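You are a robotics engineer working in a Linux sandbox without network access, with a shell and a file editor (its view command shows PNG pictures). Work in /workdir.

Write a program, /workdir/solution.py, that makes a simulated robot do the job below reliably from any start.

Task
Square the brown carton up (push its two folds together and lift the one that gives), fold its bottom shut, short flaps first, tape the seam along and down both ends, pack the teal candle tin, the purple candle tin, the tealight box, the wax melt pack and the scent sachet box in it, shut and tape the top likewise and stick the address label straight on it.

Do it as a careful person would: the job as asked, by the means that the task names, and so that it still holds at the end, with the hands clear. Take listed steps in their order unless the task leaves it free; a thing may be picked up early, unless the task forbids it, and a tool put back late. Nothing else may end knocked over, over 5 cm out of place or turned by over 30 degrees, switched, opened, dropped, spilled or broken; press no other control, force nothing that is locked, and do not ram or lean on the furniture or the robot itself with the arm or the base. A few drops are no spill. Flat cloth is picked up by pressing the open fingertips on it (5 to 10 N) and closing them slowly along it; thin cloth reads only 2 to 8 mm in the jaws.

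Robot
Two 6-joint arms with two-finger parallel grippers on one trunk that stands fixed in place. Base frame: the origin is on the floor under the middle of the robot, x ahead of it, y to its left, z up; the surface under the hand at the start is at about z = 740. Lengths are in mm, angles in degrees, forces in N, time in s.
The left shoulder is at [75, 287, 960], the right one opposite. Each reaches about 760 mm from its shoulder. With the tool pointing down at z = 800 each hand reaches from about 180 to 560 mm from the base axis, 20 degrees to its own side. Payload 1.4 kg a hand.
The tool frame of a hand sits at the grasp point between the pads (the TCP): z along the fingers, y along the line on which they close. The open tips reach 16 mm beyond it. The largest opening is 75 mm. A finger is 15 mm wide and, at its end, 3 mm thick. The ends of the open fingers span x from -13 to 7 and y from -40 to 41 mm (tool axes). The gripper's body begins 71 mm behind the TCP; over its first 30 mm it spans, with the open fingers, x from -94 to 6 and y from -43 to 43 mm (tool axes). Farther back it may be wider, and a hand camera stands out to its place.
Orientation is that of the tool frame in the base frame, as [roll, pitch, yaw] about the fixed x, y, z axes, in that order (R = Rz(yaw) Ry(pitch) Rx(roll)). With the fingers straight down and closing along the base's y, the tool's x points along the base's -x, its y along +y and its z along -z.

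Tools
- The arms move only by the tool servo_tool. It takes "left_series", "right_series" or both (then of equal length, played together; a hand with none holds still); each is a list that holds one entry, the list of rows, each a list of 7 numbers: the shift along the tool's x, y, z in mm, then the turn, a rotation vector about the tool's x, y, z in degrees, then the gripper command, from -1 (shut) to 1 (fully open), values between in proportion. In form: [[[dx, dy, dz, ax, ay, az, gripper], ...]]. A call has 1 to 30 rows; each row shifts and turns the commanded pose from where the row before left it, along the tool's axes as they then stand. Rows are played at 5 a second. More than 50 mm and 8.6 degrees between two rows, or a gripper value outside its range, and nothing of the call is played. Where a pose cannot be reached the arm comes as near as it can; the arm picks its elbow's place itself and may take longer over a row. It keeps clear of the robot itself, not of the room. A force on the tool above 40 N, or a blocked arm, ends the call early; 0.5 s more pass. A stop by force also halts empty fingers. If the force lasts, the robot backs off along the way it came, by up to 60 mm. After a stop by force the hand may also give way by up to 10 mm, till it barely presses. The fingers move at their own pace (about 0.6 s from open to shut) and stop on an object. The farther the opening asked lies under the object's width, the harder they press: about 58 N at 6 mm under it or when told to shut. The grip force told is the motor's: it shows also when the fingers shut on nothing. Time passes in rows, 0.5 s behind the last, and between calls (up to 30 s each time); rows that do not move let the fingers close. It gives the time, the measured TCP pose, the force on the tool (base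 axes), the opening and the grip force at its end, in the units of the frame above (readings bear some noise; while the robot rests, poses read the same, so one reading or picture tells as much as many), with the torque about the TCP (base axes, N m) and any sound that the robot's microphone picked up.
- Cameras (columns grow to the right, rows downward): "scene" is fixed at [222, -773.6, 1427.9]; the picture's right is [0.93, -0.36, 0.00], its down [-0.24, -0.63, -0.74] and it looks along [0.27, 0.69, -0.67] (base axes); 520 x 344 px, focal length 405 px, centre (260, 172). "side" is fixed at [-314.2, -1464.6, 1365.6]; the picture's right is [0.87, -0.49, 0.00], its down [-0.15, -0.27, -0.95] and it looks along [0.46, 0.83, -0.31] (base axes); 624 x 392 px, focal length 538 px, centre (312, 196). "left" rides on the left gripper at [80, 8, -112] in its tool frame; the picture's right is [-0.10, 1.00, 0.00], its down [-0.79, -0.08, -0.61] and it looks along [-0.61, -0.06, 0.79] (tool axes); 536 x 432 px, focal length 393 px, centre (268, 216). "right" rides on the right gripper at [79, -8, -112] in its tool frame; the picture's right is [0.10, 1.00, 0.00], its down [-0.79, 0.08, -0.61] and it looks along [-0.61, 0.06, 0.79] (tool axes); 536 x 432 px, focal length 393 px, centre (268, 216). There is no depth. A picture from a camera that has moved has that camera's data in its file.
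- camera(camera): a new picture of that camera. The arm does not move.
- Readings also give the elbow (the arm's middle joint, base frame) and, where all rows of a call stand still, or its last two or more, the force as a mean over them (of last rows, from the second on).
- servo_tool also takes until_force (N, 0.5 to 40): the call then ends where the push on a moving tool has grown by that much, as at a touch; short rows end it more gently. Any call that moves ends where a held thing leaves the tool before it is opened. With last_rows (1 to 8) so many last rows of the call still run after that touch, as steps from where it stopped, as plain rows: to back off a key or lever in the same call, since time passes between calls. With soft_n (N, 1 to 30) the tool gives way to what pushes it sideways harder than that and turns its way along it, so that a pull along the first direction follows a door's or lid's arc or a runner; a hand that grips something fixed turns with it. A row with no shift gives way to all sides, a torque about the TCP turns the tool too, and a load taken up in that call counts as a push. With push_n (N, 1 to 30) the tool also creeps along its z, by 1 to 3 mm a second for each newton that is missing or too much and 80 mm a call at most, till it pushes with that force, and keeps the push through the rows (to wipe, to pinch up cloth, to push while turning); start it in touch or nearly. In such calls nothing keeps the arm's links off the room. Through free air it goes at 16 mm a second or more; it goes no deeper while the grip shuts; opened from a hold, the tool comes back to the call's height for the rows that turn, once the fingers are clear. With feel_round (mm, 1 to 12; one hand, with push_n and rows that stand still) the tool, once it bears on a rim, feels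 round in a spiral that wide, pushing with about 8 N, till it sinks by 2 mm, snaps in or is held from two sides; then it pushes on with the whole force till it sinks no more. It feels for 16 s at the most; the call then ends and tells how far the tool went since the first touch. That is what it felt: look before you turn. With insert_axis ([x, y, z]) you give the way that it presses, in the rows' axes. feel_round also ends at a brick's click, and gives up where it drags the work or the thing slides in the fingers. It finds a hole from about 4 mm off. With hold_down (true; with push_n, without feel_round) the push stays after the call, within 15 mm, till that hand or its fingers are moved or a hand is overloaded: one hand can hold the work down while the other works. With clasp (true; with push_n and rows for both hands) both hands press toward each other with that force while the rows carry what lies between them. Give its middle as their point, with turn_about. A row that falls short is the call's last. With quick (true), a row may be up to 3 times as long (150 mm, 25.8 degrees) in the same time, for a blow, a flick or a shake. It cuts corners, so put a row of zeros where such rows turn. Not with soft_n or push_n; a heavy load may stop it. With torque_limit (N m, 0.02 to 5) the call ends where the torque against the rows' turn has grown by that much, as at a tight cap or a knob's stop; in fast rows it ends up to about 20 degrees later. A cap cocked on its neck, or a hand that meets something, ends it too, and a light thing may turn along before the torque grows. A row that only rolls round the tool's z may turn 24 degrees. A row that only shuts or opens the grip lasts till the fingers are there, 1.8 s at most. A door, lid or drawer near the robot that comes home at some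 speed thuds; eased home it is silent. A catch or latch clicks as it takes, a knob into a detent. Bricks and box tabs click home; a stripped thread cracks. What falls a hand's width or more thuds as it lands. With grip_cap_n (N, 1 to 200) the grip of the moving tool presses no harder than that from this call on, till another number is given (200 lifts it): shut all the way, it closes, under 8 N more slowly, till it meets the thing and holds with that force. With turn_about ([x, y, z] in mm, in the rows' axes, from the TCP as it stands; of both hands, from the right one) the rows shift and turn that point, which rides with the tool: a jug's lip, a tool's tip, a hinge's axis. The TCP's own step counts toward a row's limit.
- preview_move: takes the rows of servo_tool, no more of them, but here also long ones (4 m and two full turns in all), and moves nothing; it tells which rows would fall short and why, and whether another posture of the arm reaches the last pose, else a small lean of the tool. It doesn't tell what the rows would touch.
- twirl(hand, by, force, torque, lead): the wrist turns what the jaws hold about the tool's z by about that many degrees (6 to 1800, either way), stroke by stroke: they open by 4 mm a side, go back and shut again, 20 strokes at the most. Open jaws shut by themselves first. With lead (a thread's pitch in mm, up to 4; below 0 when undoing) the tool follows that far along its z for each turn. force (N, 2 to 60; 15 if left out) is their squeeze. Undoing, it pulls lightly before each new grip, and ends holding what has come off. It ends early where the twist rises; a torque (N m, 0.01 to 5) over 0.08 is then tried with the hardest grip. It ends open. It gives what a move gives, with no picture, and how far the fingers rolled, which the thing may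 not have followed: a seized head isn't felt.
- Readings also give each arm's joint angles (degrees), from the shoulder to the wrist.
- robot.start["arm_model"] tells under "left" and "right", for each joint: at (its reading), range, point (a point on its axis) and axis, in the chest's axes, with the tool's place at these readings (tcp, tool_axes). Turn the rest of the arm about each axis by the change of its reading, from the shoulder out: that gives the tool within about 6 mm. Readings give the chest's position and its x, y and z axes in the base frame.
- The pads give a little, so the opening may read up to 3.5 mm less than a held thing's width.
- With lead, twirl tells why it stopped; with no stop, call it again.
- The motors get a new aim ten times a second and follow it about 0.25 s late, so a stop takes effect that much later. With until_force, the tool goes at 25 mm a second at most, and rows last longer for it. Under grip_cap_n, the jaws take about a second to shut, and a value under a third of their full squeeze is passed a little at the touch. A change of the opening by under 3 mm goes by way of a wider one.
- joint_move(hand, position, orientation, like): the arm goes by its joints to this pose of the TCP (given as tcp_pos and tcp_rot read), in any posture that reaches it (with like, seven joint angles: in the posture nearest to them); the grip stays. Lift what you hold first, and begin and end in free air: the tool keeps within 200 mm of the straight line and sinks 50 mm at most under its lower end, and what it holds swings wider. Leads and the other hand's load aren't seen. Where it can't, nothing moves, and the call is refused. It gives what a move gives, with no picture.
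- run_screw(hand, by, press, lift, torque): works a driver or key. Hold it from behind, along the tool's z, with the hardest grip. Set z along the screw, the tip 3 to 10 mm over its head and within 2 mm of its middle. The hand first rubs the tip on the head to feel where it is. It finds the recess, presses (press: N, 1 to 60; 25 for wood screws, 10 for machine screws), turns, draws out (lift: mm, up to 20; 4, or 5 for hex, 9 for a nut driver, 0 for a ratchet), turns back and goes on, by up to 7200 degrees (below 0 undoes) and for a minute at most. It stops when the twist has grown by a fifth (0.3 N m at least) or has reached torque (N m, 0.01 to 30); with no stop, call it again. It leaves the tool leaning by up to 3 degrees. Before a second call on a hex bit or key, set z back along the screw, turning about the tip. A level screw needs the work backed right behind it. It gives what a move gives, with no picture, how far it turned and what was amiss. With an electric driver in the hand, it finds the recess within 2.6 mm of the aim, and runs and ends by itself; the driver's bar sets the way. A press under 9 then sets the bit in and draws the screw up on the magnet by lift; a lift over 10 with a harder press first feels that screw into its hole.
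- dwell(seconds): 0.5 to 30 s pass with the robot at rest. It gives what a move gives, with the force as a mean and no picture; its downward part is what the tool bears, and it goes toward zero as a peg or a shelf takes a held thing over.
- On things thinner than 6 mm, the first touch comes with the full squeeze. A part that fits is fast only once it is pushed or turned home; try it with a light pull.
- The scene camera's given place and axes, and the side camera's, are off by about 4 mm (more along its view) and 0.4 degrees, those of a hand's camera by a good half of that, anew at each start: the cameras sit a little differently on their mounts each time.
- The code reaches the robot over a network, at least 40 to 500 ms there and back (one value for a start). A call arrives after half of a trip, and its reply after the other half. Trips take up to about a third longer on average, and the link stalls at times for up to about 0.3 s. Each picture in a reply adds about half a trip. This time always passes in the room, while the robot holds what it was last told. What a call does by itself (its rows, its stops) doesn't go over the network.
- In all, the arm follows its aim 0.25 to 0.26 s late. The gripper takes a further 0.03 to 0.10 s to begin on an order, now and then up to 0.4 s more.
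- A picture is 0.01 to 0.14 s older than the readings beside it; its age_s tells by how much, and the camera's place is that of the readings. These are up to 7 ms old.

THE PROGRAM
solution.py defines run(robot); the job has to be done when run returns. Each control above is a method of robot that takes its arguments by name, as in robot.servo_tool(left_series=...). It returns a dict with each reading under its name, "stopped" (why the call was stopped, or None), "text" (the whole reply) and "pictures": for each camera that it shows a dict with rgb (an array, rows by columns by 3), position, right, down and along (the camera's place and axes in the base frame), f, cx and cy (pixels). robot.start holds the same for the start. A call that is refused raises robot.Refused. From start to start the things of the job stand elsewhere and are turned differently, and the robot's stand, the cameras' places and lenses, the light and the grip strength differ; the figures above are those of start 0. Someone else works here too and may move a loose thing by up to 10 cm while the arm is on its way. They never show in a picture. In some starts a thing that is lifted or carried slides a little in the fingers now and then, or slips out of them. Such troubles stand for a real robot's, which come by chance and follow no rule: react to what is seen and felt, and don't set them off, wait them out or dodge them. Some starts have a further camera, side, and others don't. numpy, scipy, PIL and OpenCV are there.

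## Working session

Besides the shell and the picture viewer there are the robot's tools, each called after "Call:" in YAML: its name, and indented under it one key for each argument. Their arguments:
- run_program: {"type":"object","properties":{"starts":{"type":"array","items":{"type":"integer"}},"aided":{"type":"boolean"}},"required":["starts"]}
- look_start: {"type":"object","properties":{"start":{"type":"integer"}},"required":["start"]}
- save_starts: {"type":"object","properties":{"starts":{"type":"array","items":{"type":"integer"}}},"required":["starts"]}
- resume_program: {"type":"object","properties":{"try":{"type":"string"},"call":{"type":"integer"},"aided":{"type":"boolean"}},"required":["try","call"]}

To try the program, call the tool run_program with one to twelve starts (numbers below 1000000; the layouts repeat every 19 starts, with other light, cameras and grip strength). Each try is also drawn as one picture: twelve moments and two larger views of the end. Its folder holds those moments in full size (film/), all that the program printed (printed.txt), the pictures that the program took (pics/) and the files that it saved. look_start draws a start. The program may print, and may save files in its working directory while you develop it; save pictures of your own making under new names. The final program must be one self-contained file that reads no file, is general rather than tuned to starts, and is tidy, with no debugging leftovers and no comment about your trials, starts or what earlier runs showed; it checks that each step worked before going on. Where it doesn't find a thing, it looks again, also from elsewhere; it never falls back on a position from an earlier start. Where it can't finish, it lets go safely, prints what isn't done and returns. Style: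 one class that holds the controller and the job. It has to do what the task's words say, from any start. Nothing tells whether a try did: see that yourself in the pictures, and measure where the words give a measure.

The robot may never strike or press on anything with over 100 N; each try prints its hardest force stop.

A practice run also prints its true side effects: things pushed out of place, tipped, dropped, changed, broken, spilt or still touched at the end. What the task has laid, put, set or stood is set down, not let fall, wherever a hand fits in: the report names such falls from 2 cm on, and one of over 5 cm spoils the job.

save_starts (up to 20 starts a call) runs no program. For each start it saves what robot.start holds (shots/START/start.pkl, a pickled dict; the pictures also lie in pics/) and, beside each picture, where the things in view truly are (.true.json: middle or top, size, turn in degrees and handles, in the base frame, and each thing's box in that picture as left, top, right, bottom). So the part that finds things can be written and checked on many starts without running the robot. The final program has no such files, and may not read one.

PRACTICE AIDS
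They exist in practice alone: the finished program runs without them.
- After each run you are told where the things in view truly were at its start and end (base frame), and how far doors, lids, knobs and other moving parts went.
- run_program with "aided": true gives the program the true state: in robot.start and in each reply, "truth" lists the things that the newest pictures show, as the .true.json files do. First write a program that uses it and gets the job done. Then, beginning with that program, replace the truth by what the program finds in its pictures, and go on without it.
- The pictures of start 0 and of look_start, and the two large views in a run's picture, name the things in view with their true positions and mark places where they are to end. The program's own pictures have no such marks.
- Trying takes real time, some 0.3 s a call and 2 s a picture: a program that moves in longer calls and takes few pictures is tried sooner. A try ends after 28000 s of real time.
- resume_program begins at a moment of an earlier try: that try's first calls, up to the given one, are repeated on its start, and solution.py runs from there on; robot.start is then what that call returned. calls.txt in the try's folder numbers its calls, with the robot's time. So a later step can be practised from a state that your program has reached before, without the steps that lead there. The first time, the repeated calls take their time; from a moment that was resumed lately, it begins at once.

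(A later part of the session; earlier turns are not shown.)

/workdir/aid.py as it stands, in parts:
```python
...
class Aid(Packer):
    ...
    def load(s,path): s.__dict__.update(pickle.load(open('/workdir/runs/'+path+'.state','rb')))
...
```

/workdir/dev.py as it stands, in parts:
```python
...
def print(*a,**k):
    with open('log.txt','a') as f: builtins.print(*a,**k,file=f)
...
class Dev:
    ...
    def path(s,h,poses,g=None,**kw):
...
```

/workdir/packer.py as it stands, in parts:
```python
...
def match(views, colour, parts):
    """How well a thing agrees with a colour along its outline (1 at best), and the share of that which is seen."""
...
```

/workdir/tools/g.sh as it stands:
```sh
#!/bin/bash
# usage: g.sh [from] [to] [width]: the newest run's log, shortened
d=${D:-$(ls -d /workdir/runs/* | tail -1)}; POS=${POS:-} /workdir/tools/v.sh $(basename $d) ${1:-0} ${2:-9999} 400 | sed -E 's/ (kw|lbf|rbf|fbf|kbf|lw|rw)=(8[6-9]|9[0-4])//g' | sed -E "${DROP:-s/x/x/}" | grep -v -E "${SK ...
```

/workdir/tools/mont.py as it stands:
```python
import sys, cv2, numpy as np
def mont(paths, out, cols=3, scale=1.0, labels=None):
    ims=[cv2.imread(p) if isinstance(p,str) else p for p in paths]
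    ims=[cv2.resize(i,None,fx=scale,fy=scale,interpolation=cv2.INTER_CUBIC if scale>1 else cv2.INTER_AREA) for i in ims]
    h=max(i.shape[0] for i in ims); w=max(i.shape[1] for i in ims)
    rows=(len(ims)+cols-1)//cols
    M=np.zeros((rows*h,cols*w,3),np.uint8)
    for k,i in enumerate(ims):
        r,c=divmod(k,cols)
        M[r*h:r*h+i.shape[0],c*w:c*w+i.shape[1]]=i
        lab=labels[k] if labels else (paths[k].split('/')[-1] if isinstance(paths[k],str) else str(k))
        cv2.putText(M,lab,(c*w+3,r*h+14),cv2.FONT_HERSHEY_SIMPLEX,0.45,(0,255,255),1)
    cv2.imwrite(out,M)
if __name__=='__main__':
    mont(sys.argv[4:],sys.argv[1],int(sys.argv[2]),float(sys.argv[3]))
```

Call:
run_program:
  starts: [1,2,3,5,6,8]
  aided: true

```text
start 1: the program ran to its end; ended at 655 s after 373 calls; force stops 1, the hardest at 40 N; side effects: none; picture: runs/091_start1/film.png
truly, at the start (base frame, mm): brown carton middle [377.0, -168.0, 742.0], turned -69.0 degrees; candle tin middle [433.0, 64.0, 759.0], turned -116.0 degrees; brown carton inside top [336.0, -184.0, 818.0], turned -69.0 degrees; candle tin middle [584.0, 137.0, 759.0], turned -112.0 degrees; tealight box middle [344.0, 69.0, 758.0], turned -67.0 degrees; wax melt pack middle [256.0, 222.0, 752.0], turned -105.0 degrees; scent sachet box middle [466.0, 188.0, 751.0], turned -145.0 degrees; address label middle [553.0, -14.0, 815.0], turned -120.0 degrees; brown carton left bottom flap middle [287.0, -170.0, 748.0], turned to 0.0 degrees (shut 90.0, open 0.0); brown carton left wall middle [367.0, -140.0, 748.0], turned to 2.0 degrees (shut 90.0, open 0.0); brown carton front bottom flap middle [294.0, -199.0, 742.0], turned to 0.0 degrees (shut 90.0, open 0.0); brown carton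 left top flap middle [446.0, -110.0, 748.0], turned to 0.0 degrees (shut 90.0, open 0.0); brown carton front top flap middle [461.0, -137.0, 742.0], turned to 0.0 degrees (shut 90.0, open 0.0); brown carton back bottom flap middle [347.0, -340.0, 751.0], turned to 0.0 degrees (shut 90.0, open 0.0); brown carton back wall middle [430.0, -308.0, 751.0], turned to 178.0 degrees (shut 90.0, open 0.0); brown carton right bottom flap middle [362.0, -366.0, 744.0], turned to -0.0 degrees (shut 90.0, open 0.0)
truly, at the end (base frame, mm): brown carton middle [371.0, -239.0, 866.0], turned -36.0 degrees; candle tin middle [473.0, 83.0, 759.0], turned -143.0 degrees; brown carton inside top [416.0, -178.0, 911.0], turned -36.0 degrees; candle tin middle [584.0, 137.0, 759.0], turned -112.0 degrees; tealight box middle [347.0, 159.0, 758.0], turned -26.0 degrees; wax melt pack middle [256.0, 222.0, 752.0], turned -105.0 degrees; scent sachet box middle [466.0, 188.0, 751.0], turned -145.0 degrees; address label middle [553.0, -14.0, 815.0], turned -120.0 degrees; red tape gun middle [376.0, -600.0, 769.0], turned 33.0 degrees
truly, parts that move: brown carton left bottom flap turns from 90 (shut) to 0 (open) degrees: 0 at the start, 0 to 162.7 on the way, 98.4 at the end; brown carton left wall turns from 90 (shut) to 0 (open) degrees: 2 at the start, 2 to 135 on the way, 87.5 at the end; brown carton front bottom flap turns from 90 (shut) to 0 (open) degrees: 0 at the start, -0.9 to 90.5 on the way, 90.5 at the end; brown carton left top flap turns from 90 (shut) to 0 (open) degrees: 0 at the start, 0 to 0.8 on the way, 0.7 at the end; brown carton front top flap turns from 90 (shut) to 0 (open) degrees: 0 at the start, 0 to 4.4 on the way, 0.5 at the end; brown carton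 back bottom flap turns from 90 (shut) to 0 (open) degrees: 0 at the start, -14.9 to 90.5 on the way, 90.4 at the end; brown carton back wall turns from 90 (shut) to 0 (open) degrees: 178 at the start, 45 to 178 on the way, 92.5 at the end; brown carton right bottom flap turns from 90 (shut) to 0 (open) degrees: -0 at the start, -0 to 157.1 on the way, 95.1 at the end
EXC

start 2: the program ran to its end; ended at 337 s after 189 calls; force stops 0; side effects: none; picture: runs/091_start2/film.png
truly, at the start (base frame, mm): candle tin middle [361.0, 0.0, 759.0], turned -98.0 degrees; brown carton inside top [278.0, -225.0, 818.0], turned -90.0 degrees; candle tin middle [392.0, 83.0, 759.0], turned 67.0 degrees; tealight box middle [497.0, -110.0, 758.0], turned -101.0 degrees; wax melt pack middle [379.0, 208.0, 752.0], turned -154.0 degrees; scent sachet box middle [230.0, 93.0, 751.0], turned 160.0 degrees; address label middle [466.0, 10.0, 815.0], turned -90.0 degrees; brown carton back wall middle [323.0, -375.0, 751.0], turned to 178.0 degrees (shut 90.0, open 0.0); brown carton back top flap middle [412.0, -375.0, 751.0], turned to 0.0 degrees (shut 90.0, open 0.0); brown carton right wall middle [323.0, -405.0, 744.0], turned to 2.0 degrees (shut 90.0, open 0.0); brown carton left wall middle [323.0, -195.0, 748.0], turned to 2.0 degrees (shut 90.0, open 0.0); brown carton back bottom flap middle [234.0, -375.0, 751.0], turned to 0.0 degrees (shut 90.0, open 0.0); brown carton front top flap middle [412.0, -225.0, 742.0], turned to 0.0 degrees (shut 90.0, open 0.0); brown carton right top flap middle [408.0, -405.0, 744.0], turned to -0.0 degrees (shut 90.0, open 0.0); brown carton left top flap middle [408.0, -195.0, 748.0], turned to 0.0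 degrees (shut 90.0, open 0.0); brown carton right bottom flap middle [238.0, -405.0, 744.0], turned to -0.0 degrees (shut 90.0, open 0.0)
truly, at the end (base frame, mm): candle tin middle [321.0, 93.0, 759.0], turned -141.0 degrees; brown carton inside top [301.0, -211.0, 818.0], turned -83.0 degrees; candle tin middle [392.0, 83.0, 759.0], turned 67.0 degrees; tealight box middle [274.0, -44.0, 758.0], turned -96.0 degrees; wax melt pack middle [379.0, 208.0, 752.0], turned -154.0 degrees; scent sachet box middle [230.0, 93.0, 751.0], turned 160.0 degrees; address label middle [466.0, 10.0, 815.0], turned -90.0 degrees; brown carton right bottom flap middle [284.0, -395.0, 744.0], turned to 0.0 degrees (shut 90.0, open 0.0); brown carton back bottom flap middle [276.0, -365.0, 751.0], turned to 0.0 degrees (shut 90.0, open 0.0); red tape gun middle [357.0, -626.0, 769.0], turned 10.0 degrees; brown carton right wall middle [368.0, -384.0, 744.0], turned to 2.0 degrees (shut 90.0, open 0.0); brown carton back wall middle [365.0, -354.0, 751.0], turned to 178.0 degrees (shut 90.0, open 0.0)
truly, parts that move: brown carton back wall turns from 90 (shut) to 0 (open) degrees: 178 at the start, 178 to 178 on the way, 178 at the end; brown carton back top flap turns from 90 (shut) to 0 (open) degrees: 0 at the start, 0 to 0 on the way, 0 at the end; brown carton right wall turns from 90 (shut) to 0 (open) degrees: 2 at the start, 2 to 2 on the way, 2 at the end; brown carton left wall turns from 90 (shut) to 0 (open) degrees: 2 at the start, 2 to 2 on the way, 2 at the end; brown carton back bottom flap turns from 90 (shut) to 0 (open) degrees: 0 at the start, 0 to 0 on the way, 0 at the end; brown carton front top flap turns from 90 (shut) to 0 (open) degrees: 0 at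 the start, 0 to 0.1 on the way, 0.1 at the end; brown carton right top flap turns from 90 (shut) to 0 (open) degrees: -0 at the start, -0 to -0 on the way, 0 at the end; brown carton left top flap turns from 90 (shut) to 0 (open) degrees: 0 at the start, 0 to 0 on the way, 0 at the end
EXC

start 3: the program ran to its end; ended at 300 s after 146 calls; force stops 0; side effects: none; picture: runs/091_start3/film.png
truly, at the start (base frame, mm): brown carton middle [335.0, -197.0, 742.0], turned -103.0 degrees; candle tin middle [203.0, 81.0, 759.0], turned -15.0 degrees; brown carton inside top [292.0, -186.0, 818.0], turned -103.0 degrees; candle tin middle [323.0, 153.0, 759.0], turned 108.0 degrees; tealight box middle [321.0, 30.0, 758.0], turned 119.0 degrees; wax melt pack middle [260.0, 268.0, 752.0], turned -99.0 degrees; scent sachet box middle [470.0, 159.0, 751.0], turned -96.0 degrees; address label middle [408.0, 43.0, 815.0], turned -88.0 degrees; brown carton left bottom flap middle [260.0, -148.0, 748.0], turned to 0.0 degrees (shut 90.0, open 0.0); brown carton left wall middle [342.0, -167.0, 748.0], turned to 2.0 degrees (shut 90.0, open 0.0); brown carton front bottom flap middle [249.0, -176.0, 742.0], turned to 0.0 degrees (shut 90.0, open 0.0); brown carton left top flap middle [425.0, -187.0, 748.0], turned to 0.0 degrees (shut 90.0, open 0.0); brown carton front top flap middle [422.0, -217.0, 742.0], turned to 0.0 degrees (shut 90.0, open 0.0); brown carton back bottom flap middle [214.0, -322.0, 751.0], turned to 0.0 degrees (shut 90.0, open 0.0); brown carton back wall middle [301.0, -342.0, 751.0], turned to 178.0 degrees (shut 90.0, open 0.0); label feeder middle [441.0, 44.0, 777.0], turned -88.0 degrees
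truly, at the end (base frame, mm): brown carton middle [392.0, -202.0, 742.0], turned -86.0 degrees; candle tin middle [203.0, 81.0, 759.0], turned -15.0 degrees; brown carton inside top [347.0, -205.0, 818.0], turned -86.0 degrees; candle tin middle [322.0, 159.0, 759.0], turned 105.0 degrees; tealight box middle [308.0, 89.0, 758.0], turned 92.0 degrees; wax melt pack middle [260.0, 268.0, 752.0], turned -99.0 degrees; address label middle [402.0, 96.0, 815.0], turned -114.0 degrees; brown carton back bottom flap middle [309.0, -287.0, 872.0], turned to 1.6 degrees (shut 90.0, open 0.0); brown carton left bottom flap middle [303.0, -140.0, 809.0], turned to -1.3 degrees (shut 90.0, open 0.0); brown carton back wall middle [397.0, -281.0, 873.0], turned to 122.0 degrees (shut 90.0, open 0.0); brown carton front bottom flap middle [303.0, -208.0, 743.0], turned to 1.3 degrees (shut 90.0, open 0.0); brown carton right bottom flap middle [317.0, -354.0, 806.0], turned to -1.5 degrees (shut 90.0, open 0.0); brown carton left wall middle [388.0, -135.0, 808.0], turned to 58.0 degrees (shut 90.0, open 0.0); brown carton right wall middle [402.0, -348.0, 806.0], turned to 58.0 degrees (shut 90.0, open 0.0); brown carton back top flap middle [486.0, -275.0, 873.0], turned to 0.0 degrees (shut 90.0, open 0.0); brown carton left top flap middle [472.0, -129.0, 808.0], turned to 0.0 degrees (shut 90.0, open 0.0)
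truly, parts that move: brown carton left bottom flap turns from 90 (shut) to 0 (open) degrees: 0 at the start, -4 to 0 on the way, -1.3 at the end; brown carton left wall turns from 90 (shut) to 0 (open) degrees: 2 at the start, 2 to 135 on the way, 58 at the end; brown carton front bottom flap turns from 90 (shut) to 0 (open) degrees: 0 at the start, 0 to 4.9 on the way, 1.3 at the end; brown carton left top flap turns from 90 (shut) to 0 (open) degrees: 0 at the start, 0 to 0 on the way, 0 at the end; brown carton front top flap turns from 90 (shut) to 0 (open) degrees: 0 at the start, 0 to 0.1 on the way, 0.1 at the end; brown carton back bottom flap turns from 90 (shut) to 0 (open) degrees: 0 at the start, 0 to 10.3 on the way, 1.6 at the end; brown carton back wall turns from 90 (shut) to 0 (open) degrees: 178 at the start, 45 to 178 on the way, 122 at the end; brown carton right bottom flap turns from 90 (shut) to 0 (open) degrees: -0 at the start, -5.7 to -0 on the way, -1.5 at the end
EXC

start 5: the program ran to its end; ended at 1058 s after 450 calls; force stops 0; side effects: none; picture: runs/091_start5/film.png
truly, at the start (base frame, mm): brown carton middle [457.0, -281.0, 742.0], turned -65.0 degrees; candle tin middle [479.0, -50.0, 759.0], turned -138.0 degrees; brown carton inside top [417.0, -299.0, 818.0], turned -65.0 degrees; candle tin middle [374.0, 222.0, 759.0], turned 138.0 degrees; tealight box middle [380.0, -17.0, 758.0], turned 123.0 degrees; wax melt pack middle [415.0, 96.0, 752.0], turned -93.0 degrees; scent sachet box middle [516.0, 105.0, 751.0], turned 50.0 degrees; address label middle [603.0, 8.0, 815.0], turned -93.0 degrees; brown carton left bottom flap middle [367.0, -289.0, 748.0], turned to 0.0 degrees (shut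 90.0, open 0.0); brown carton left wall middle [445.0, -254.0, 748.0], turned to 2.0 degrees (shut 90.0, open 0.0); brown carton front bottom flap middle [376.0, -318.0, 742.0], turned to 0.0 degrees (shut 90.0, open 0.0); brown carton left top flap middle [522.0, -218.0, 748.0], turned to 0.0 degrees (shut 90.0, open 0.0); brown carton front top flap middle [538.0, -244.0, 742.0], turned to 0.0 degrees (shut 90.0, open 0.0); brown carton back bottom flap middle [438.0, -454.0, 751.0], turned to 0.0 degrees (shut 90.0, open 0.0); brown carton back wall middle [519.0, -417.0, 751.0], turned to 178.0 degrees (shut 90.0, open 0.0); brown carton right bottom flap middle [455.0, -480.0, 744.0], turned to -0.0 degrees (shut 90.0, open 0.0)
truly, at the end (base frame, mm): brown carton middle [491.0, -139.0, 742.0], turned -48.0 degrees; candle tin middle [332.0, 53.0, 759.0], turned -138.0 degrees; brown carton inside top [457.0, -169.0, 818.0], turned -48.0 degrees; candle tin middle [374.0, 222.0, 759.0], turned 138.0 degrees; tealight box middle [481.0, 206.0, 758.0], turned 167.0 degrees; wax melt pack middle [415.0, 96.0, 752.0], turned -93.0 degrees; scent sachet box middle [516.0, 105.0, 751.0], turned 50.0 degrees; address label middle [603.0, 8.0, 815.0], turned -93.0 degrees; red tape gun middle [398.0, -604.0, 769.0], turned 34.0 degrees
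truly, parts that move: brown carton left bottom flap turns from 90 (shut) to 0 (open) degrees: 0 at the start, 0 to 159.4 on the way, 93.3 at the end; brown carton left wall turns from 90 (shut) to 0 (open) degrees: 2 at the start, 2 to 135 on the way, 87.4 at the end; brown carton front bottom flap turns from 90 (shut) to 0 (open) degrees: 0 at the start, 0 to 90.5 on the way, 90.3 at the end; brown carton left top flap turns from 90 (shut) to 0 (open) degrees: 0 at the start, 0 to 0.3 on the way, 0.2 at the end; brown carton front top flap turns from 90 (shut) to 0 (open) degrees: 0 at the start, -0.5 to 1.7 on the way, 0.9 at the end; brown carton back bottom flap turns from 90 (shut) to 0 (open) degrees: 0 at the start, -13.8 to 90.4 on the way, 90.1 at the end; brown carton back wall turns from 90 (shut) to 0 (open) degrees: 178 at the start, 45 to 178 on the way, 92.6 at the end; brown carton right bottom flap turns from 90 (shut) to 0 (open) degrees: -0 at the start, -0 to 153.2 on the way, 90 at the end
EXC

start 6: the program ran to its end; ended at 654 s after 346 calls; force stops 1, the hardest at 40 N; side effects: none; picture: runs/091_start6/film.png
truly, at the start (base frame, mm): brown carton middle [358.0, -112.0, 742.0], turned -81.0 degrees; candle tin middle [275.0, 85.0, 759.0], turned -64.0 degrees; brown carton inside top [314.0, -119.0, 818.0], turned -81.0 degrees; candle tin middle [393.0, 316.0, 759.0], turned 105.0 degrees; tealight box middle [418.0, 120.0, 758.0], turned -86.0 degrees; wax melt pack middle [321.0, 178.0, 752.0], turned 166.0 degrees; scent sachet box middle [493.0, 245.0, 751.0], turned 130.0 degrees; address label middle [575.0, 28.0, 815.0], turned -72.0 degrees; brown carton left wall middle [354.0, -82.0,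 748.0], turned to 2.0 degrees (shut 90.0, open 0.0); brown carton left bottom flap middle [270.0, -95.0, 748.0], turned to 0.0 degrees (shut 90.0, open 0.0); brown carton front bottom flap middle [270.0, -125.0, 742.0], turned to 0.0 degrees (shut 90.0, open 0.0); brown carton left top flap middle [438.0, -70.0, 748.0], turned to 0.0 degrees (shut 90.0, open 0.0); brown carton front top flap middle [446.0, -99.0, 742.0], turned to 0.0 degrees (shut 90.0, open 0.0); brown carton back wall middle [380.0, -260.0, 751.0], turned to 178.0 degrees (shut 90.0, open 0.0); brown carton back bottom flap middle [293.0, -274.0, 751.0], turned to 0.0 degrees (shut 90.0, open 0.0); brown carton right wall middle [385.0, -290.0, 744.0], turned to 2.0 degrees (shut 90.0, open 0.0)
truly, at the end (base frame, mm): brown carton middle [367.0, 28.0, 866.0], turned -162.0 degrees; candle tin middle [275.0, 85.0, 759.0], turned -64.0 degrees; brown carton inside top [391.0, -45.0, 911.0], turned -162.0 degrees; candle tin middle [393.0, 316.0, 759.0], turned 105.0 degrees; tealight box middle [437.0, 170.0, 758.0], turned -19.0 degrees; wax melt pack middle [321.0, 178.0, 752.0], turned 166.0 degrees; scent sachet box middle [493.0, 245.0, 751.0], turned 130.0 degrees; address label middle [575.0, 28.0, 815.0], turned -72.0 degrees
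truly, parts that move: brown carton left wall turns from 90 (shut) to 0 (open) degrees: 2 at the start, 2 to 135 on the way, 87.9 at the end; brown carton left bottom flap turns from 90 (shut) to 0 (open) degrees: 0 at the start, 0 to 161.4 on the way, 97.6 at the end; brown carton front bottom flap turns from 90 (shut) to 0 (open) degrees: 0 at the start, 0 to 56.9 on the way, 25.7 at the end; brown carton left top flap turns from 90 (shut) to 0 (open) degrees: 0 at the start, 0 to 0 on the way, -0 at the end; brown carton front top flap turns from 90 (shut) to 0 (open) degrees: 0 at the start, -2 to 1.7 on the way, -1.3 at the end; brown carton back wall turns from 90 (shut) to 0 (open) degrees: 178 at the start, 45 to 178 on the way, 92.6 at the end; brown carton back bottom flap turns from 90 (shut) to 0 (open) degrees: 0 at the start, -13.8 to 90.4 on the way, 52.5 at the end; brown carton right wall turns from 90 (shut) to 0 (open) degrees: 2 at the start, 2 to 135 on the way, 87.4 at the end
EXC

start 8: the program ran to its end; ended at 837 s after 438 calls; force stops 0; side effects: none; picture: runs/091_start8/film.png
truly, at the start (base frame, mm): brown carton middle [474.0, -159.0, 742.0], turned -96.0 degrees; candle tin middle [335.0, 19.0, 759.0], turned 11.0 degrees; brown carton inside top [429.0, -154.0, 818.0], turned -96.0 degrees; candle tin middle [444.0, 324.0, 759.0], turned 39.0 degrees; tealight box middle [452.0, 130.0, 758.0], turned -43.0 degrees; wax melt pack middle [630.0, 242.0, 752.0], turned -130.0 degrees; scent sachet box middle [510.0, 219.0, 751.0], turned -8.0 degrees; address label middle [600.0, 90.0, 815.0], turned -116.0 degrees; brown carton left bottom flap middle [392.0, -120.0, 748.0], turned to 0.0 degrees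 (shut 90.0, open 0.0); brown carton front bottom flap middle [385.0, -149.0, 742.0], turned to 0.0 degrees (shut 90.0, open 0.0); brown carton left wall middle [477.0, -129.0, 748.0], turned to 2.0 degrees (shut 90.0, open 0.0); brown carton back bottom flap middle [369.0, -298.0, 751.0], turned to 0.0 degrees (shut 90.0, open 0.0); brown carton right bottom flap middle [369.0, -329.0, 744.0], turned to -0.0 degrees (shut 90.0, open 0.0); brown carton back wall middle [457.0, -308.0, 751.0], turned to 178.0 degrees (shut 90.0, open 0.0); brown carton left top flap middle [561.0, -138.0, 748.0], turned to 0.0 degrees (shut 90.0, open 0.0); brown carton front top flap middle [562.0, -169.0, 742.0], turned to 0.0 degrees (shut 90.0, open 0.0)
truly, at the end (base frame, mm): candle tin middle [331.0, 54.0, 759.0], turned 7.0 degrees; brown carton inside top [373.0, -181.0, 818.0], turned -58.0 degrees; candle tin middle [444.0, 324.0, 759.0], turned 39.0 degrees; tealight box middle [400.0, 191.0, 758.0], turned -20.0 degrees; wax melt pack middle [630.0, 242.0, 752.0], turned -130.0 degrees; scent sachet box middle [510.0, 219.0, 751.0], turned -8.0 degrees; address label middle [600.0, 90.0, 815.0], turned -116.0 degrees; brown carton back bottom flap middle [372.0, -190.0, 857.0], turned to 90.4 degrees (shut 90.0, open 0.0); brown carton left bottom flap middle [339.0, -125.0, 817.0], turned to 95.6 degrees (shut 90.0, open 0.0); brown carton back wall middle [414.0, -163.0, 895.0], turned to 92.6 degrees (shut 90.0, open 0.0); brown carton left wall middle [356.0, -70.0, 819.0], turned to 87.4 degrees (shut 90.0, open 0.0); brown carton front bottom flap middle [368.0, -184.0, 780.0], turned to 90.4 degrees (shut 90.0, open 0.0); brown carton right bottom flap middle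 [413.0, -241.0, 820.0], turned to 95.6 degrees (shut 90.0, open 0.0); brown carton back top flap middle [489.0, -115.0, 895.0], turned to 1.1 degrees (shut 90.0, open 0.0); brown carton left top flap middle [428.0, -25.0, 819.0], turned to 1.0 degrees (shut 90.0, open 0.0); brown carton right wall middle [470.0, -250.0, 819.0], turned to 87.4 degrees (shut 90.0, open 0.0)
truly, parts that move: brown carton left bottom flap turns from 90 (shut) to 0 (open) degrees: 0 at the start, 0 to 159.9 on the way, 95.6 at the end; brown carton front bottom flap turns from 90 (shut) to 0 (open) degrees: 0 at the start, 0 to 90.5 on the way, 90.4 at the end; brown carton left wall turns from 90 (shut) to 0 (open) degrees: 2 at the start, 2 to 135 on the way, 87.4 at the end; brown carton back bottom flap turns from 90 (shut) to 0 (open) degrees: 0 at the start, -13.1 to 90.7 on the way, 90.4 at the end; brown carton right bottom flap turns from 90 (shut) to 0 (open) degrees: -0 at the start, -1.3 to 162.1 on the way, 95.6 at the end; brown carton back wall turns from 90 (shut) to 0 (open) degrees: 178 at the start, 45 to 178 on the way, 92.6 at the end; brown carton left top flap turns from 90 (shut) to 0 (open) degrees: 0 at the start, 0 to 4.4 on the way, 1 at the end; brown carton front top flap turns from 90 (shut) to 0 (open) degrees: 0 at the start, -0.3 to 3.9 on the way, -0.2 at the end
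EXC
```

```bash
cd /workdir; cat tools/s.sh; for d in runs/091_*; do echo "== $d"; grep '#####' $d/log.txt | awk '{printf "%s@%s ",$2,$4}'; echo; tail -4 $d/log.txt | cut -c1-200; done
```

```text
#!/bin/bash
# usage: s.sh run [n]: the steps that each start got through, and the last lines of its log
for d in /workdir/runs/$1_*; do echo "== $(basename $d): $(grep '^#####' $d/log.txt | awk '{printf "%s@%s ",$2,$4}')"
grep -v -E '^ +[~^]+$|^$|^    [a-z]|^Traceback' $d/log.txt | sed -E 's/ [LR]\([^)]*\)\([^)]*\)//g; s/np.float64//g; s/^  File .*line ([0-9]+), in/  @/; s/the force on the tool changed.*/force/' | awk '/^  @/{printf "%s",$0; next}{print}' | tail -${2:-4} | cut -c1-${3:-190}; done
== runs/091_start1
survey@33 square@150 upend@168 shut@235 tape@354 
  File "/workdir/packer.py", line 1110, in approach
    raise Failed(f'there is no room for the hands at the {name}')
packer.Failed: there is no room for the hands at the carton

== runs/091_start2
survey@32 square@151 
  File "/workdir/packer.py", line 1132, in seek
    raise Failed(f'the {name} is not to be found')
packer.Failed: the carton is not to be found

== runs/091_start3
survey@34 square@121 
  File "/workdir/packer.py", line 833, in route
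    raise Failed(f'the {hand} hand finds no free way')
packer.Failed: the left hand finds no free way

== runs/091_start5
survey@33 square@160 upend@177 shut@238 tape@364 
  File "/workdir/packer.py", line 1496, in turn_over
    raise Failed('the carton could not be turned over')
packer.Failed: the carton could not be turned over

== runs/091_start6
survey@33 square@182 upend@201 shut@269 
  File "/workdir/packer.py", line 1110, in approach
    raise Failed(f'there is no room for the hands at the {name}')
packer.Failed: there is no room for the hands at the tape gun

== runs/091_start8
survey@33 square@180 upend@217 shut@284 tape@397 
  File "/workdir/packer.py", line 833, in route
    raise Failed(f'the {hand} hand finds no free way')
packer.Failed: the left hand finds no free way
```

```bash
cd /workdir && cat tools/v.sh; D=runs/091_start2 tools/g.sh 32 9999 170 | grep -v -E '^ *(File|raise|self|step|~|\^)' | tail -62
```

```text
#!/bin/bash
# usage: v.sh run_startS from to [width]: log lines between two call numbers
awk -v a=$2 -v b=$3 '{n=$1; if($1=="STOP"||$1=="!!"||$1=="sound")n=$2; if(n ~ /^[0-9]+$/)c=n+0; if(c>=a&&c<=b)print}' /workdir/runs/$1/log.txt | grep -v -E "^ +[~^]+$|^$|^    [a-z]+[.( ][^wlr]|^Traceback|^  File|FAILED|levels" | sed -E "s/np.float64//g; s/the force on the tool changed.*/force/; ${POS:-s/ [LR]\([^)]*\)\([^)]*\)//g}; s/ +/ /g" | cut -c1-${4:-170}
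32 edge 400.76827838338204 0.053 0.002 C(323 -225 742)y-90t0 kw=178
32 layout 176.0 [ 375. -272. -86.] [ 405. -230. -60.7] [ 428.1 -220. -65.1] [ 334.1 -300. -89.2] [475.1 15.8 -1.1] [ 373.2 -659.5 -2.4] C(323 -225 742)y-90t0 kw=178
##### survey call 32 t 67.6
32 plan carrying -1.38 [ 43. -20. -47. -45.] 0.1s
 why left slack -2@0 q[ 32. 78. 16. 67. 51. -61.]; solid -21 label ball -10 moment 1; touched 30 table ball -10 moment 1; gap 284@2
38 spot tealight box (506 -105 77) moved (0 -0 -3) 1.00 1.80 err (9 5 -2)
43 took tealight box 0.0 kw=178
52 sides [((0.87), array([82., 42., 36.])), ((0.72), array([82., 36., 42.])), ((0.49), array([42., 36., 82.]))] kw=178
52 spot tealight box (545 -182 80) moved (-0 -0 0) 0.62 1.77 err (4 -1 -0)
52 plan carrying -4.98 [-42. 4. -10. -71.] 0.0s
 why left slack -99@0 q[ 32. nan nan nan 52. 119.]; gap nan@0
54 spot tealight box (540 -178 79) moved (-5 4 -1) 0.95 0.70 err (-1 3 -1)
57 took tealight box 42.0 kw=178
65 put tealight box [ 0.5 0.7 -6.7] kw=178
69 spot tealight box (266 -32 72) moved (8 8 -1) 1.00 0.80 err (-6 23 -2)
72 spot teal candle tin (370 4 -0) moved (-0 -0 -2) 1.00 0.72 err (9 4 0)
76 took teal candle tin 52.7 
84 put teal candle tin [-0.4 0.7 -2.6] 
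88 spot teal candle tin (329 90 -41) moved (2 -0 2) 1.00 0.78 err (8 3 0)
90 spot carton (333 -298 -89) moved (-2 2 0) 0.95 0.63 err (12 6 1)
90 plan drag 1.00 [ 0. 0. 0. 10.] 0.2s
92 spot carton (329 -296 -89) moved (-3 2 -0) 1.00 0.82 err (8 8 1)
104 dragged 1 2 C(350 -213 742)y-85t0 kw=178
107 spot carton (365 -284 -85) moved (-10 -12 1) 0.98 0.78 err (11 8 -0)
107 plan opening 0.88 [-7. 17. -1. 7.] 2.2s
110 spot carton (361 -282 -85) moved (-4 2 0) 1.00 0.33 err (6 10 0)
123 met [ 380. -458.3 744.1] C(343 -193 743)y-82t1 kw=178
148 over C(345 -205 742)y-83t0 kw=178
151 squared C(345 -205 742)y-83t0 kw=178
##### square call 151 t 257.2
151 plan stand_up 0.85 [-42. 49.] 0.5s
 lambda: self.obstacles(CARTON), touched, OPEN))['left']
packer.Failed: the carton is not to be found
```

View /workdir/runs/091_start2/film.png

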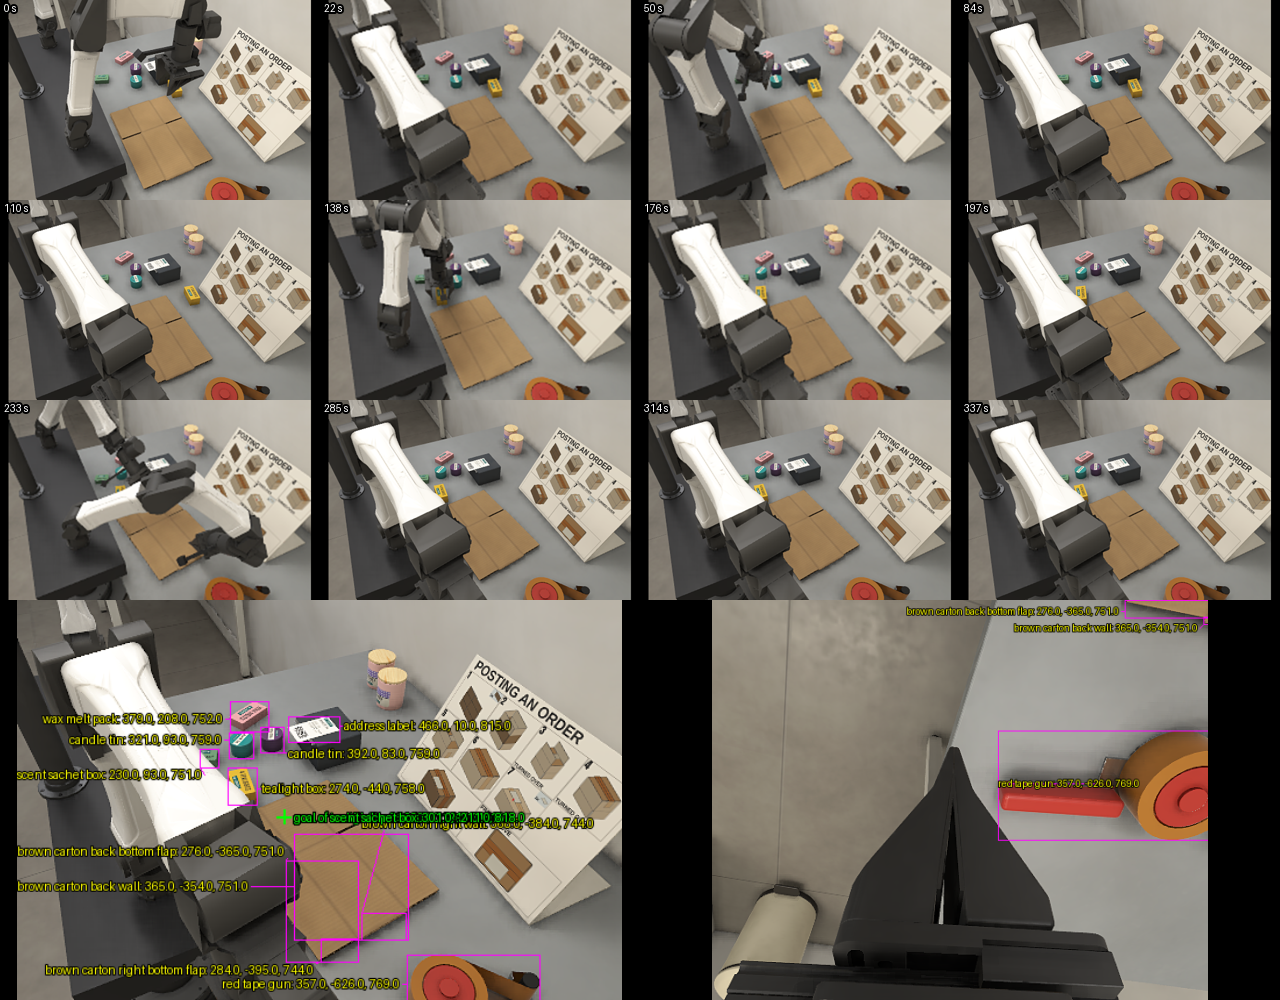

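```bash
cd /workdir && F='^ *(File|raise|self|step|~|\^|lambda|return|path|numbers|form|skew)'; echo S3; D=runs/091_start3 tools/g.sh 34 9999 170 | grep -v -E "$F" | tail -32; echo S6; D=runs/091_start6 tools/g.sh 182 9999 200 | grep -v -E "$F" | tail -60
```

```text
S3
34 edge 448.389937151525 0.073 0.002 C(335 -197 742)y-103t0 kw=178
34 layout 176.0 [ 285. -320. -94.] [ 390. -215. -61.1] [ 425. -235. -67.] [ 316.3 -271.6 -102.8] [405.3 40.6 1. ] [ 381.3 -589.6 15.4] C(335 -197 742)y-103t0 kw=178
##### survey call 34 t 83.6
36 spot tealight box (317 25 -61) moved (-2 -3 1) 1.00 0.57 err (-4 -5 -0)
39 took tealight box 41.4 C(335 -197 742)y-103t0
46 put tealight box [-0.8 1.5 -3.7] C(335 -197 742)y-103t0
50 spot tealight box (309 59 -92) moved (2 -1 -1) 1.00 0.60 err (-7 -6 -0)
52 spot carton (318 -269 -103) moved (2 2 -0) 0.91 0.95 err (3 4 0)
52 plan drag 1.00 [-118. -3. -60. 32. 111. 11. 40. 9.] 0.4s
56 spot carton (318 -267 -103) moved (-0 2 -1) 0.98 0.77 err (3 6 -0)
69 dragged 2 2 C(296 -245 742)y-95t0 kw=178
74 spot carton (288 -320 -95) moved (3 -0 -1) 0.92 1.00 err (1 4 -0)
74 plan opening 0.44 [12. 15. -1. 12.] 2.4s
78 spot carton (288 -317 -96) moved (-1 3 -1) 0.91 0.58 err (0 7 -1)
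94 met [ 273.5 -483.4 745. ] C(300 -228 742)y-96t0 kw=178
118 over C(305 -213 742)y-95t0 kw=45 lw=135 rw=135
121 squared C(306 -208 742)y-96t0
##### square call 121 t 232.3
124 spot carton (305 -209 -95) moved (10 36 0) 1.00 1.00 err (-1 1 1)
124 plan shove 0.66 [ 30. -2. 14. 30. -21. 10.] 1.3s
128 spot carton (307 -207 -96) moved (2 2 -0) 1.00 0.47 err (0 3 0)
134 met (-1.7 0.3) C(307 -205 742)y-95t0
135 shoved 5.7 C(389 -214 747)y-61t2
136 released C(389 -214 742)y-61t0
139 spot carton (391 -215 -61) moved (1 -0 0) 0.98 1.00 err ?
139 plan stand_up 0.95 [-7. 55.] 0.1s
142 spot carton (389 -214 -59) moved (-2 1 2) 0.95 0.97 err (3 6 2)
144 pinched 0.0 C(417 -197 742)y-73t0 kw=122 lw=58 rw=58
packer.Failed: the left hand finds no free way
S6
182 squared
##### square call 182 t 324.3
182 plan stand_up 1.00 [-15. 43.] 0.1s
186 spot carton (380 -137 -88) moved (6 3 -1) 0.98 0.98 err (-4 -0 -1)
188 pinched 2.6 C(382 -137 743)y-87t1 kbf=-14
192 up C(334 -194 878)y-56t90
193 down C(333 -192 871)y-56t90
201 inspect (153, 177, 0) [ 394.8 -156.5 -54.9 2.7] [0.9 0.9 0.9 0.9 0.4 0.4] C(331 -190 866)y-56t90
##### upend call 201 t 374.9
201 plan folding 0.44 [ 6. -55. 34. 0. 30. 33. 6. 33. 27.] 5.5s
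204 spot carton (392 -153 -56) moved (-3 3 -1) 0.97 0.67 err (-5 -3 -0)
222 held 5 C(340 -199 866)y-55t90 lbf=161 rbf=150
224 let go C(341 -199 866)y-55t90 lbf=98
224 plan folding 1.00 [ 23. -2. 23. -46. 70. 50. -13. 24. 24.] 0.3s
227 spot carton (398 -157 -53) moved (6 -4 3) 0.88 0.83 err (-5 -3 1)
243 held 3 C(341 -200 867)y-53t90 ktf=5 lbf=98
245 let go C(339 -202 866)y-53t90 kbf=53 lbf=98
245 plan folding 1.00 [ 13. 0. 8. -58. 3. 31. 6. 8. -4.] 0.3s
248 spot carton (397 -161 -53) moved (-1 -4 0) 0.98 0.90 err (-5 -4 -0)
267 held 13 C(323 -221 866)y-48t90 fbf=30 kbf=47 lbf=98
269 let go C(321 -221 866)y-48t90 fbf=20 kbf=47 lbf=98
##### shut call 269 t 507.4
269 plan take_gun 1.00 [-42. 0. 5.] 0.1s
272 spot tape gun (473 -514 -6) moved (1 -1 0) 1.00 0.51 err (0 -1 1)
 STOP 275 stopped in row 1 (right hand): the force on the tool passed its limit at 40 N (the readings are from after the stop); the commanded pose is now the measured one
275 gun 27.0 C(321 -221 866)y-48t90 fbf=20
 STOP 277 stopped in row 6 (right hand): the held thing left the tool; the commanded pose is now the measured one
281 spot tape gun (452 -548 11) moved (-21 -34 16) 0.97 1.00 err (2 -1 2)
281 plan take_gun 1.00 [-42. 0. 5.] 0.1s
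283 spot tape gun (450 -547 10) moved (-2 1 -0) 1.00 0.50 err (0 0 1)
288 gun 22.1 C(321 -221 866)y-48t90 fbf=20
296 spot tape gun (412 -584 30) moved (12 16 -4) 1.00 0.57 err (1 4 0)
298 spot carton (376 -174 -50) moved (-21 -13 3) 0.83 1.00 err ?
298 plan shove 1.00 [ 35. 9. -15. 37. -6. 32.] 0.3s
301 spot carton (376 -177 -49) moved (-0 -3 1) 0.96 0.43 err (-4 -4 -1)
306 met (-2.9 3.8) C(324 -225 866)y-48t90 lbf=98
307 shoved 6.4 C(344 -197 876)y-56t93 lbf=98
308 released C(340 -201 866)y-55t90 fbf=20 kbf=47 lbf=98
311 spot carton (401 -161 -56) moved (1 -1 -0) 0.85 1.00 err ?
311 plan hold_flaps 1.00 [ 40. -60.] 0.0s
314 spot carton (406 -159 -57) moved (5 2 -1) 0.91 0.95 err (-5 -2 -1)
320 seam -19.0 2.9 0.056 0.016 C(374 -174 866)y-62t90 fbf=30 kbf=53 lbf=98
320 down C(374 -174 866)y-62t90 fbf=30 kbf=53 lbf=98
320 plan take_gun 1.00 [-42. 180. -15.] 0.1s
322 spot tape gun (406 -589 31) moved (-5 -5 0) 0.99 0.57 err (-5 -1 1)
325 gun 21.8 C(374 -174 866)y-62t90 fbf=30 kbf=53 lbf=98
 STOP 327 stopped in row 10 (right hand): the held thing left the tool; the commanded pose is now the measured one
333 spot tape gun (462 -568 39) moved (55 21 9) 0.98 1.09 err (-0 3 2)
333 plan take_gun 1.00 [-43. 0. 11.] 0.1s
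335 spot tape gun (462 -567 39) moved (0 1 -1) 1.00 0.49 err (-0 4 2)
339 gun 21.8 C(367 28 866)y-162t90
 STOP 341 stopped in row 8 (right hand): the held thing left the tool; the commanded pose is now the measured one
346 spot tape gun (501 -619 39) moved (40 -52 0) 0.94 1.17 err (2 -0 2)
346 plan take_gun -4.77 [-48. -0. 24.] 0.0s
 why right slack -99@0 q[-44. nan nan nan 66. -82.]; gap nan@0
 ('shut', self.shut_bottom), ('tape', lambda: self.seal(self.work)), ('upright', self.right_way_up),
packer.Failed: there is no room for the hands at the tape gun
```

```bash
cd /workdir && python - <<'E'
import sys,glob,cv2; sys.path.insert(0,'tools')
from mont import mont
a=[cv2.imread(f'runs/091_start{s}/film.png')[:600] for s in (3,6)]
mont(a,'view/a.png',1,1)
E
```

```text
(no output)
```

View /workdir/view/a.png

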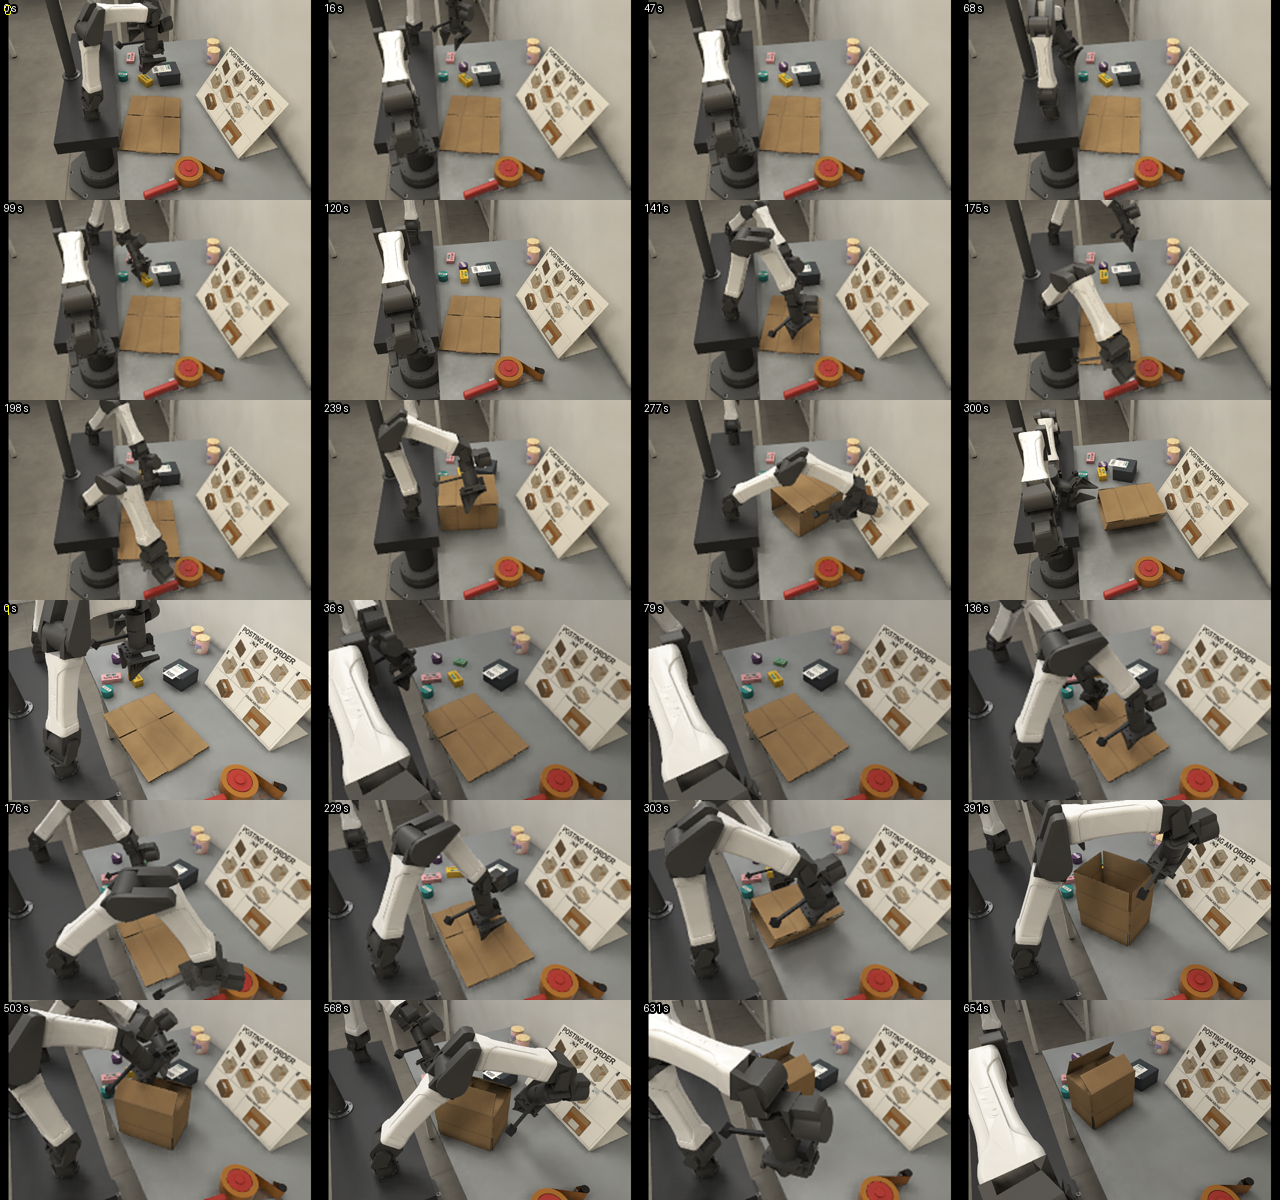

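```bash
cd /workdir && python - <<'E'
import glob,re,collections
C=collections.defaultdict(lambda:collections.Counter()); seen=set()
for f in sorted(glob.glob('runs/*/log.txt')):
    s=int(f.split('start')[1].split('/')[0]); last=None
    for l in open(f):
        m=re.match(r'(\d+) (took (\w+)|gun) ',l)
        if m:
            key=(s,l[:60]); last=m[3] or 'gun'
            if key in seen: last=None; continue
            seen.add(key); C[s]['gun' if last=='gun' else 'goods']+=1; c0=int(m[1])
        if 'left the tool' in l and last: C[s][f'SLIP {last} +{int(l.split()[1])-c0} r{l.split()[5]} [{f[5:8]}]']+=1; last=None
for s in sorted(C): print(s,dict(C[s]))
E
grep -E '^(27[2-7]|32[3-7]|33[89]|34[01]) ' runs/091_start6/calls.txt | tr '\n' ';'; python - <<'E'
import pickle,glob
for f in sorted(glob.glob('/workdir/runs/091_*/shut.state')):
    import sys; sys.path.insert(0,'/workdir')
    st=pickle.load(open(f,'rb'))['state']; print(f[-22:],st['left_grasp_force'],st['right_grasp_force'])
E
```

```text
0 {'goods': 20, 'gun': 3, 'SLIP tealight +2 r9 [080]': 1}
1 {'goods': 6, 'gun': 2}
2 {'goods': 3}
3 {'goods': 2}
4 {'goods': 23, 'gun': 7}
5 {'goods': 2, 'gun': 2}
6 {'goods': 1, 'gun': 4, 'SLIP gun +2 r6 [091]': 1, 'SLIP gun +2 r10 [091]': 1, 'SLIP gun +2 r8 [091]': 1}
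7 {'goods': 2}
8 {'goods': 2, 'gun': 2}
9 {'gun': 2}
14 {'goods': 4, 'gun': 2, 'SLIP gun +68 r4 [077]': 1}
17 {'gun': 11, 'SLIP gun +2 r23 [062]': 1, 'goods': 5}
272 520.9 s camera;273 521.9 s servo_tool;274 523.4 s servo_tool;275 524.5 s servo_tool;276 525.9 s servo_tool;277 528.1 s servo_tool;323 612.4 s servo_tool;324 614.0 s servo_tool;325 615.5 s servo_tool;326 616.9 s servo_tool;327 619.6 s servo_tool;338 641.4 s servo_tool;339 643.0 s servo_tool;340 644.3 s servo_tool;341 646.5 s servo_tool;/091_start1/shut.state 41.3 44.6
/091_start5/shut.state 43.6 39.1
/091_start6/shut.state 42.2 39.3
/091_start8/shut.state 46.3 43.8
```

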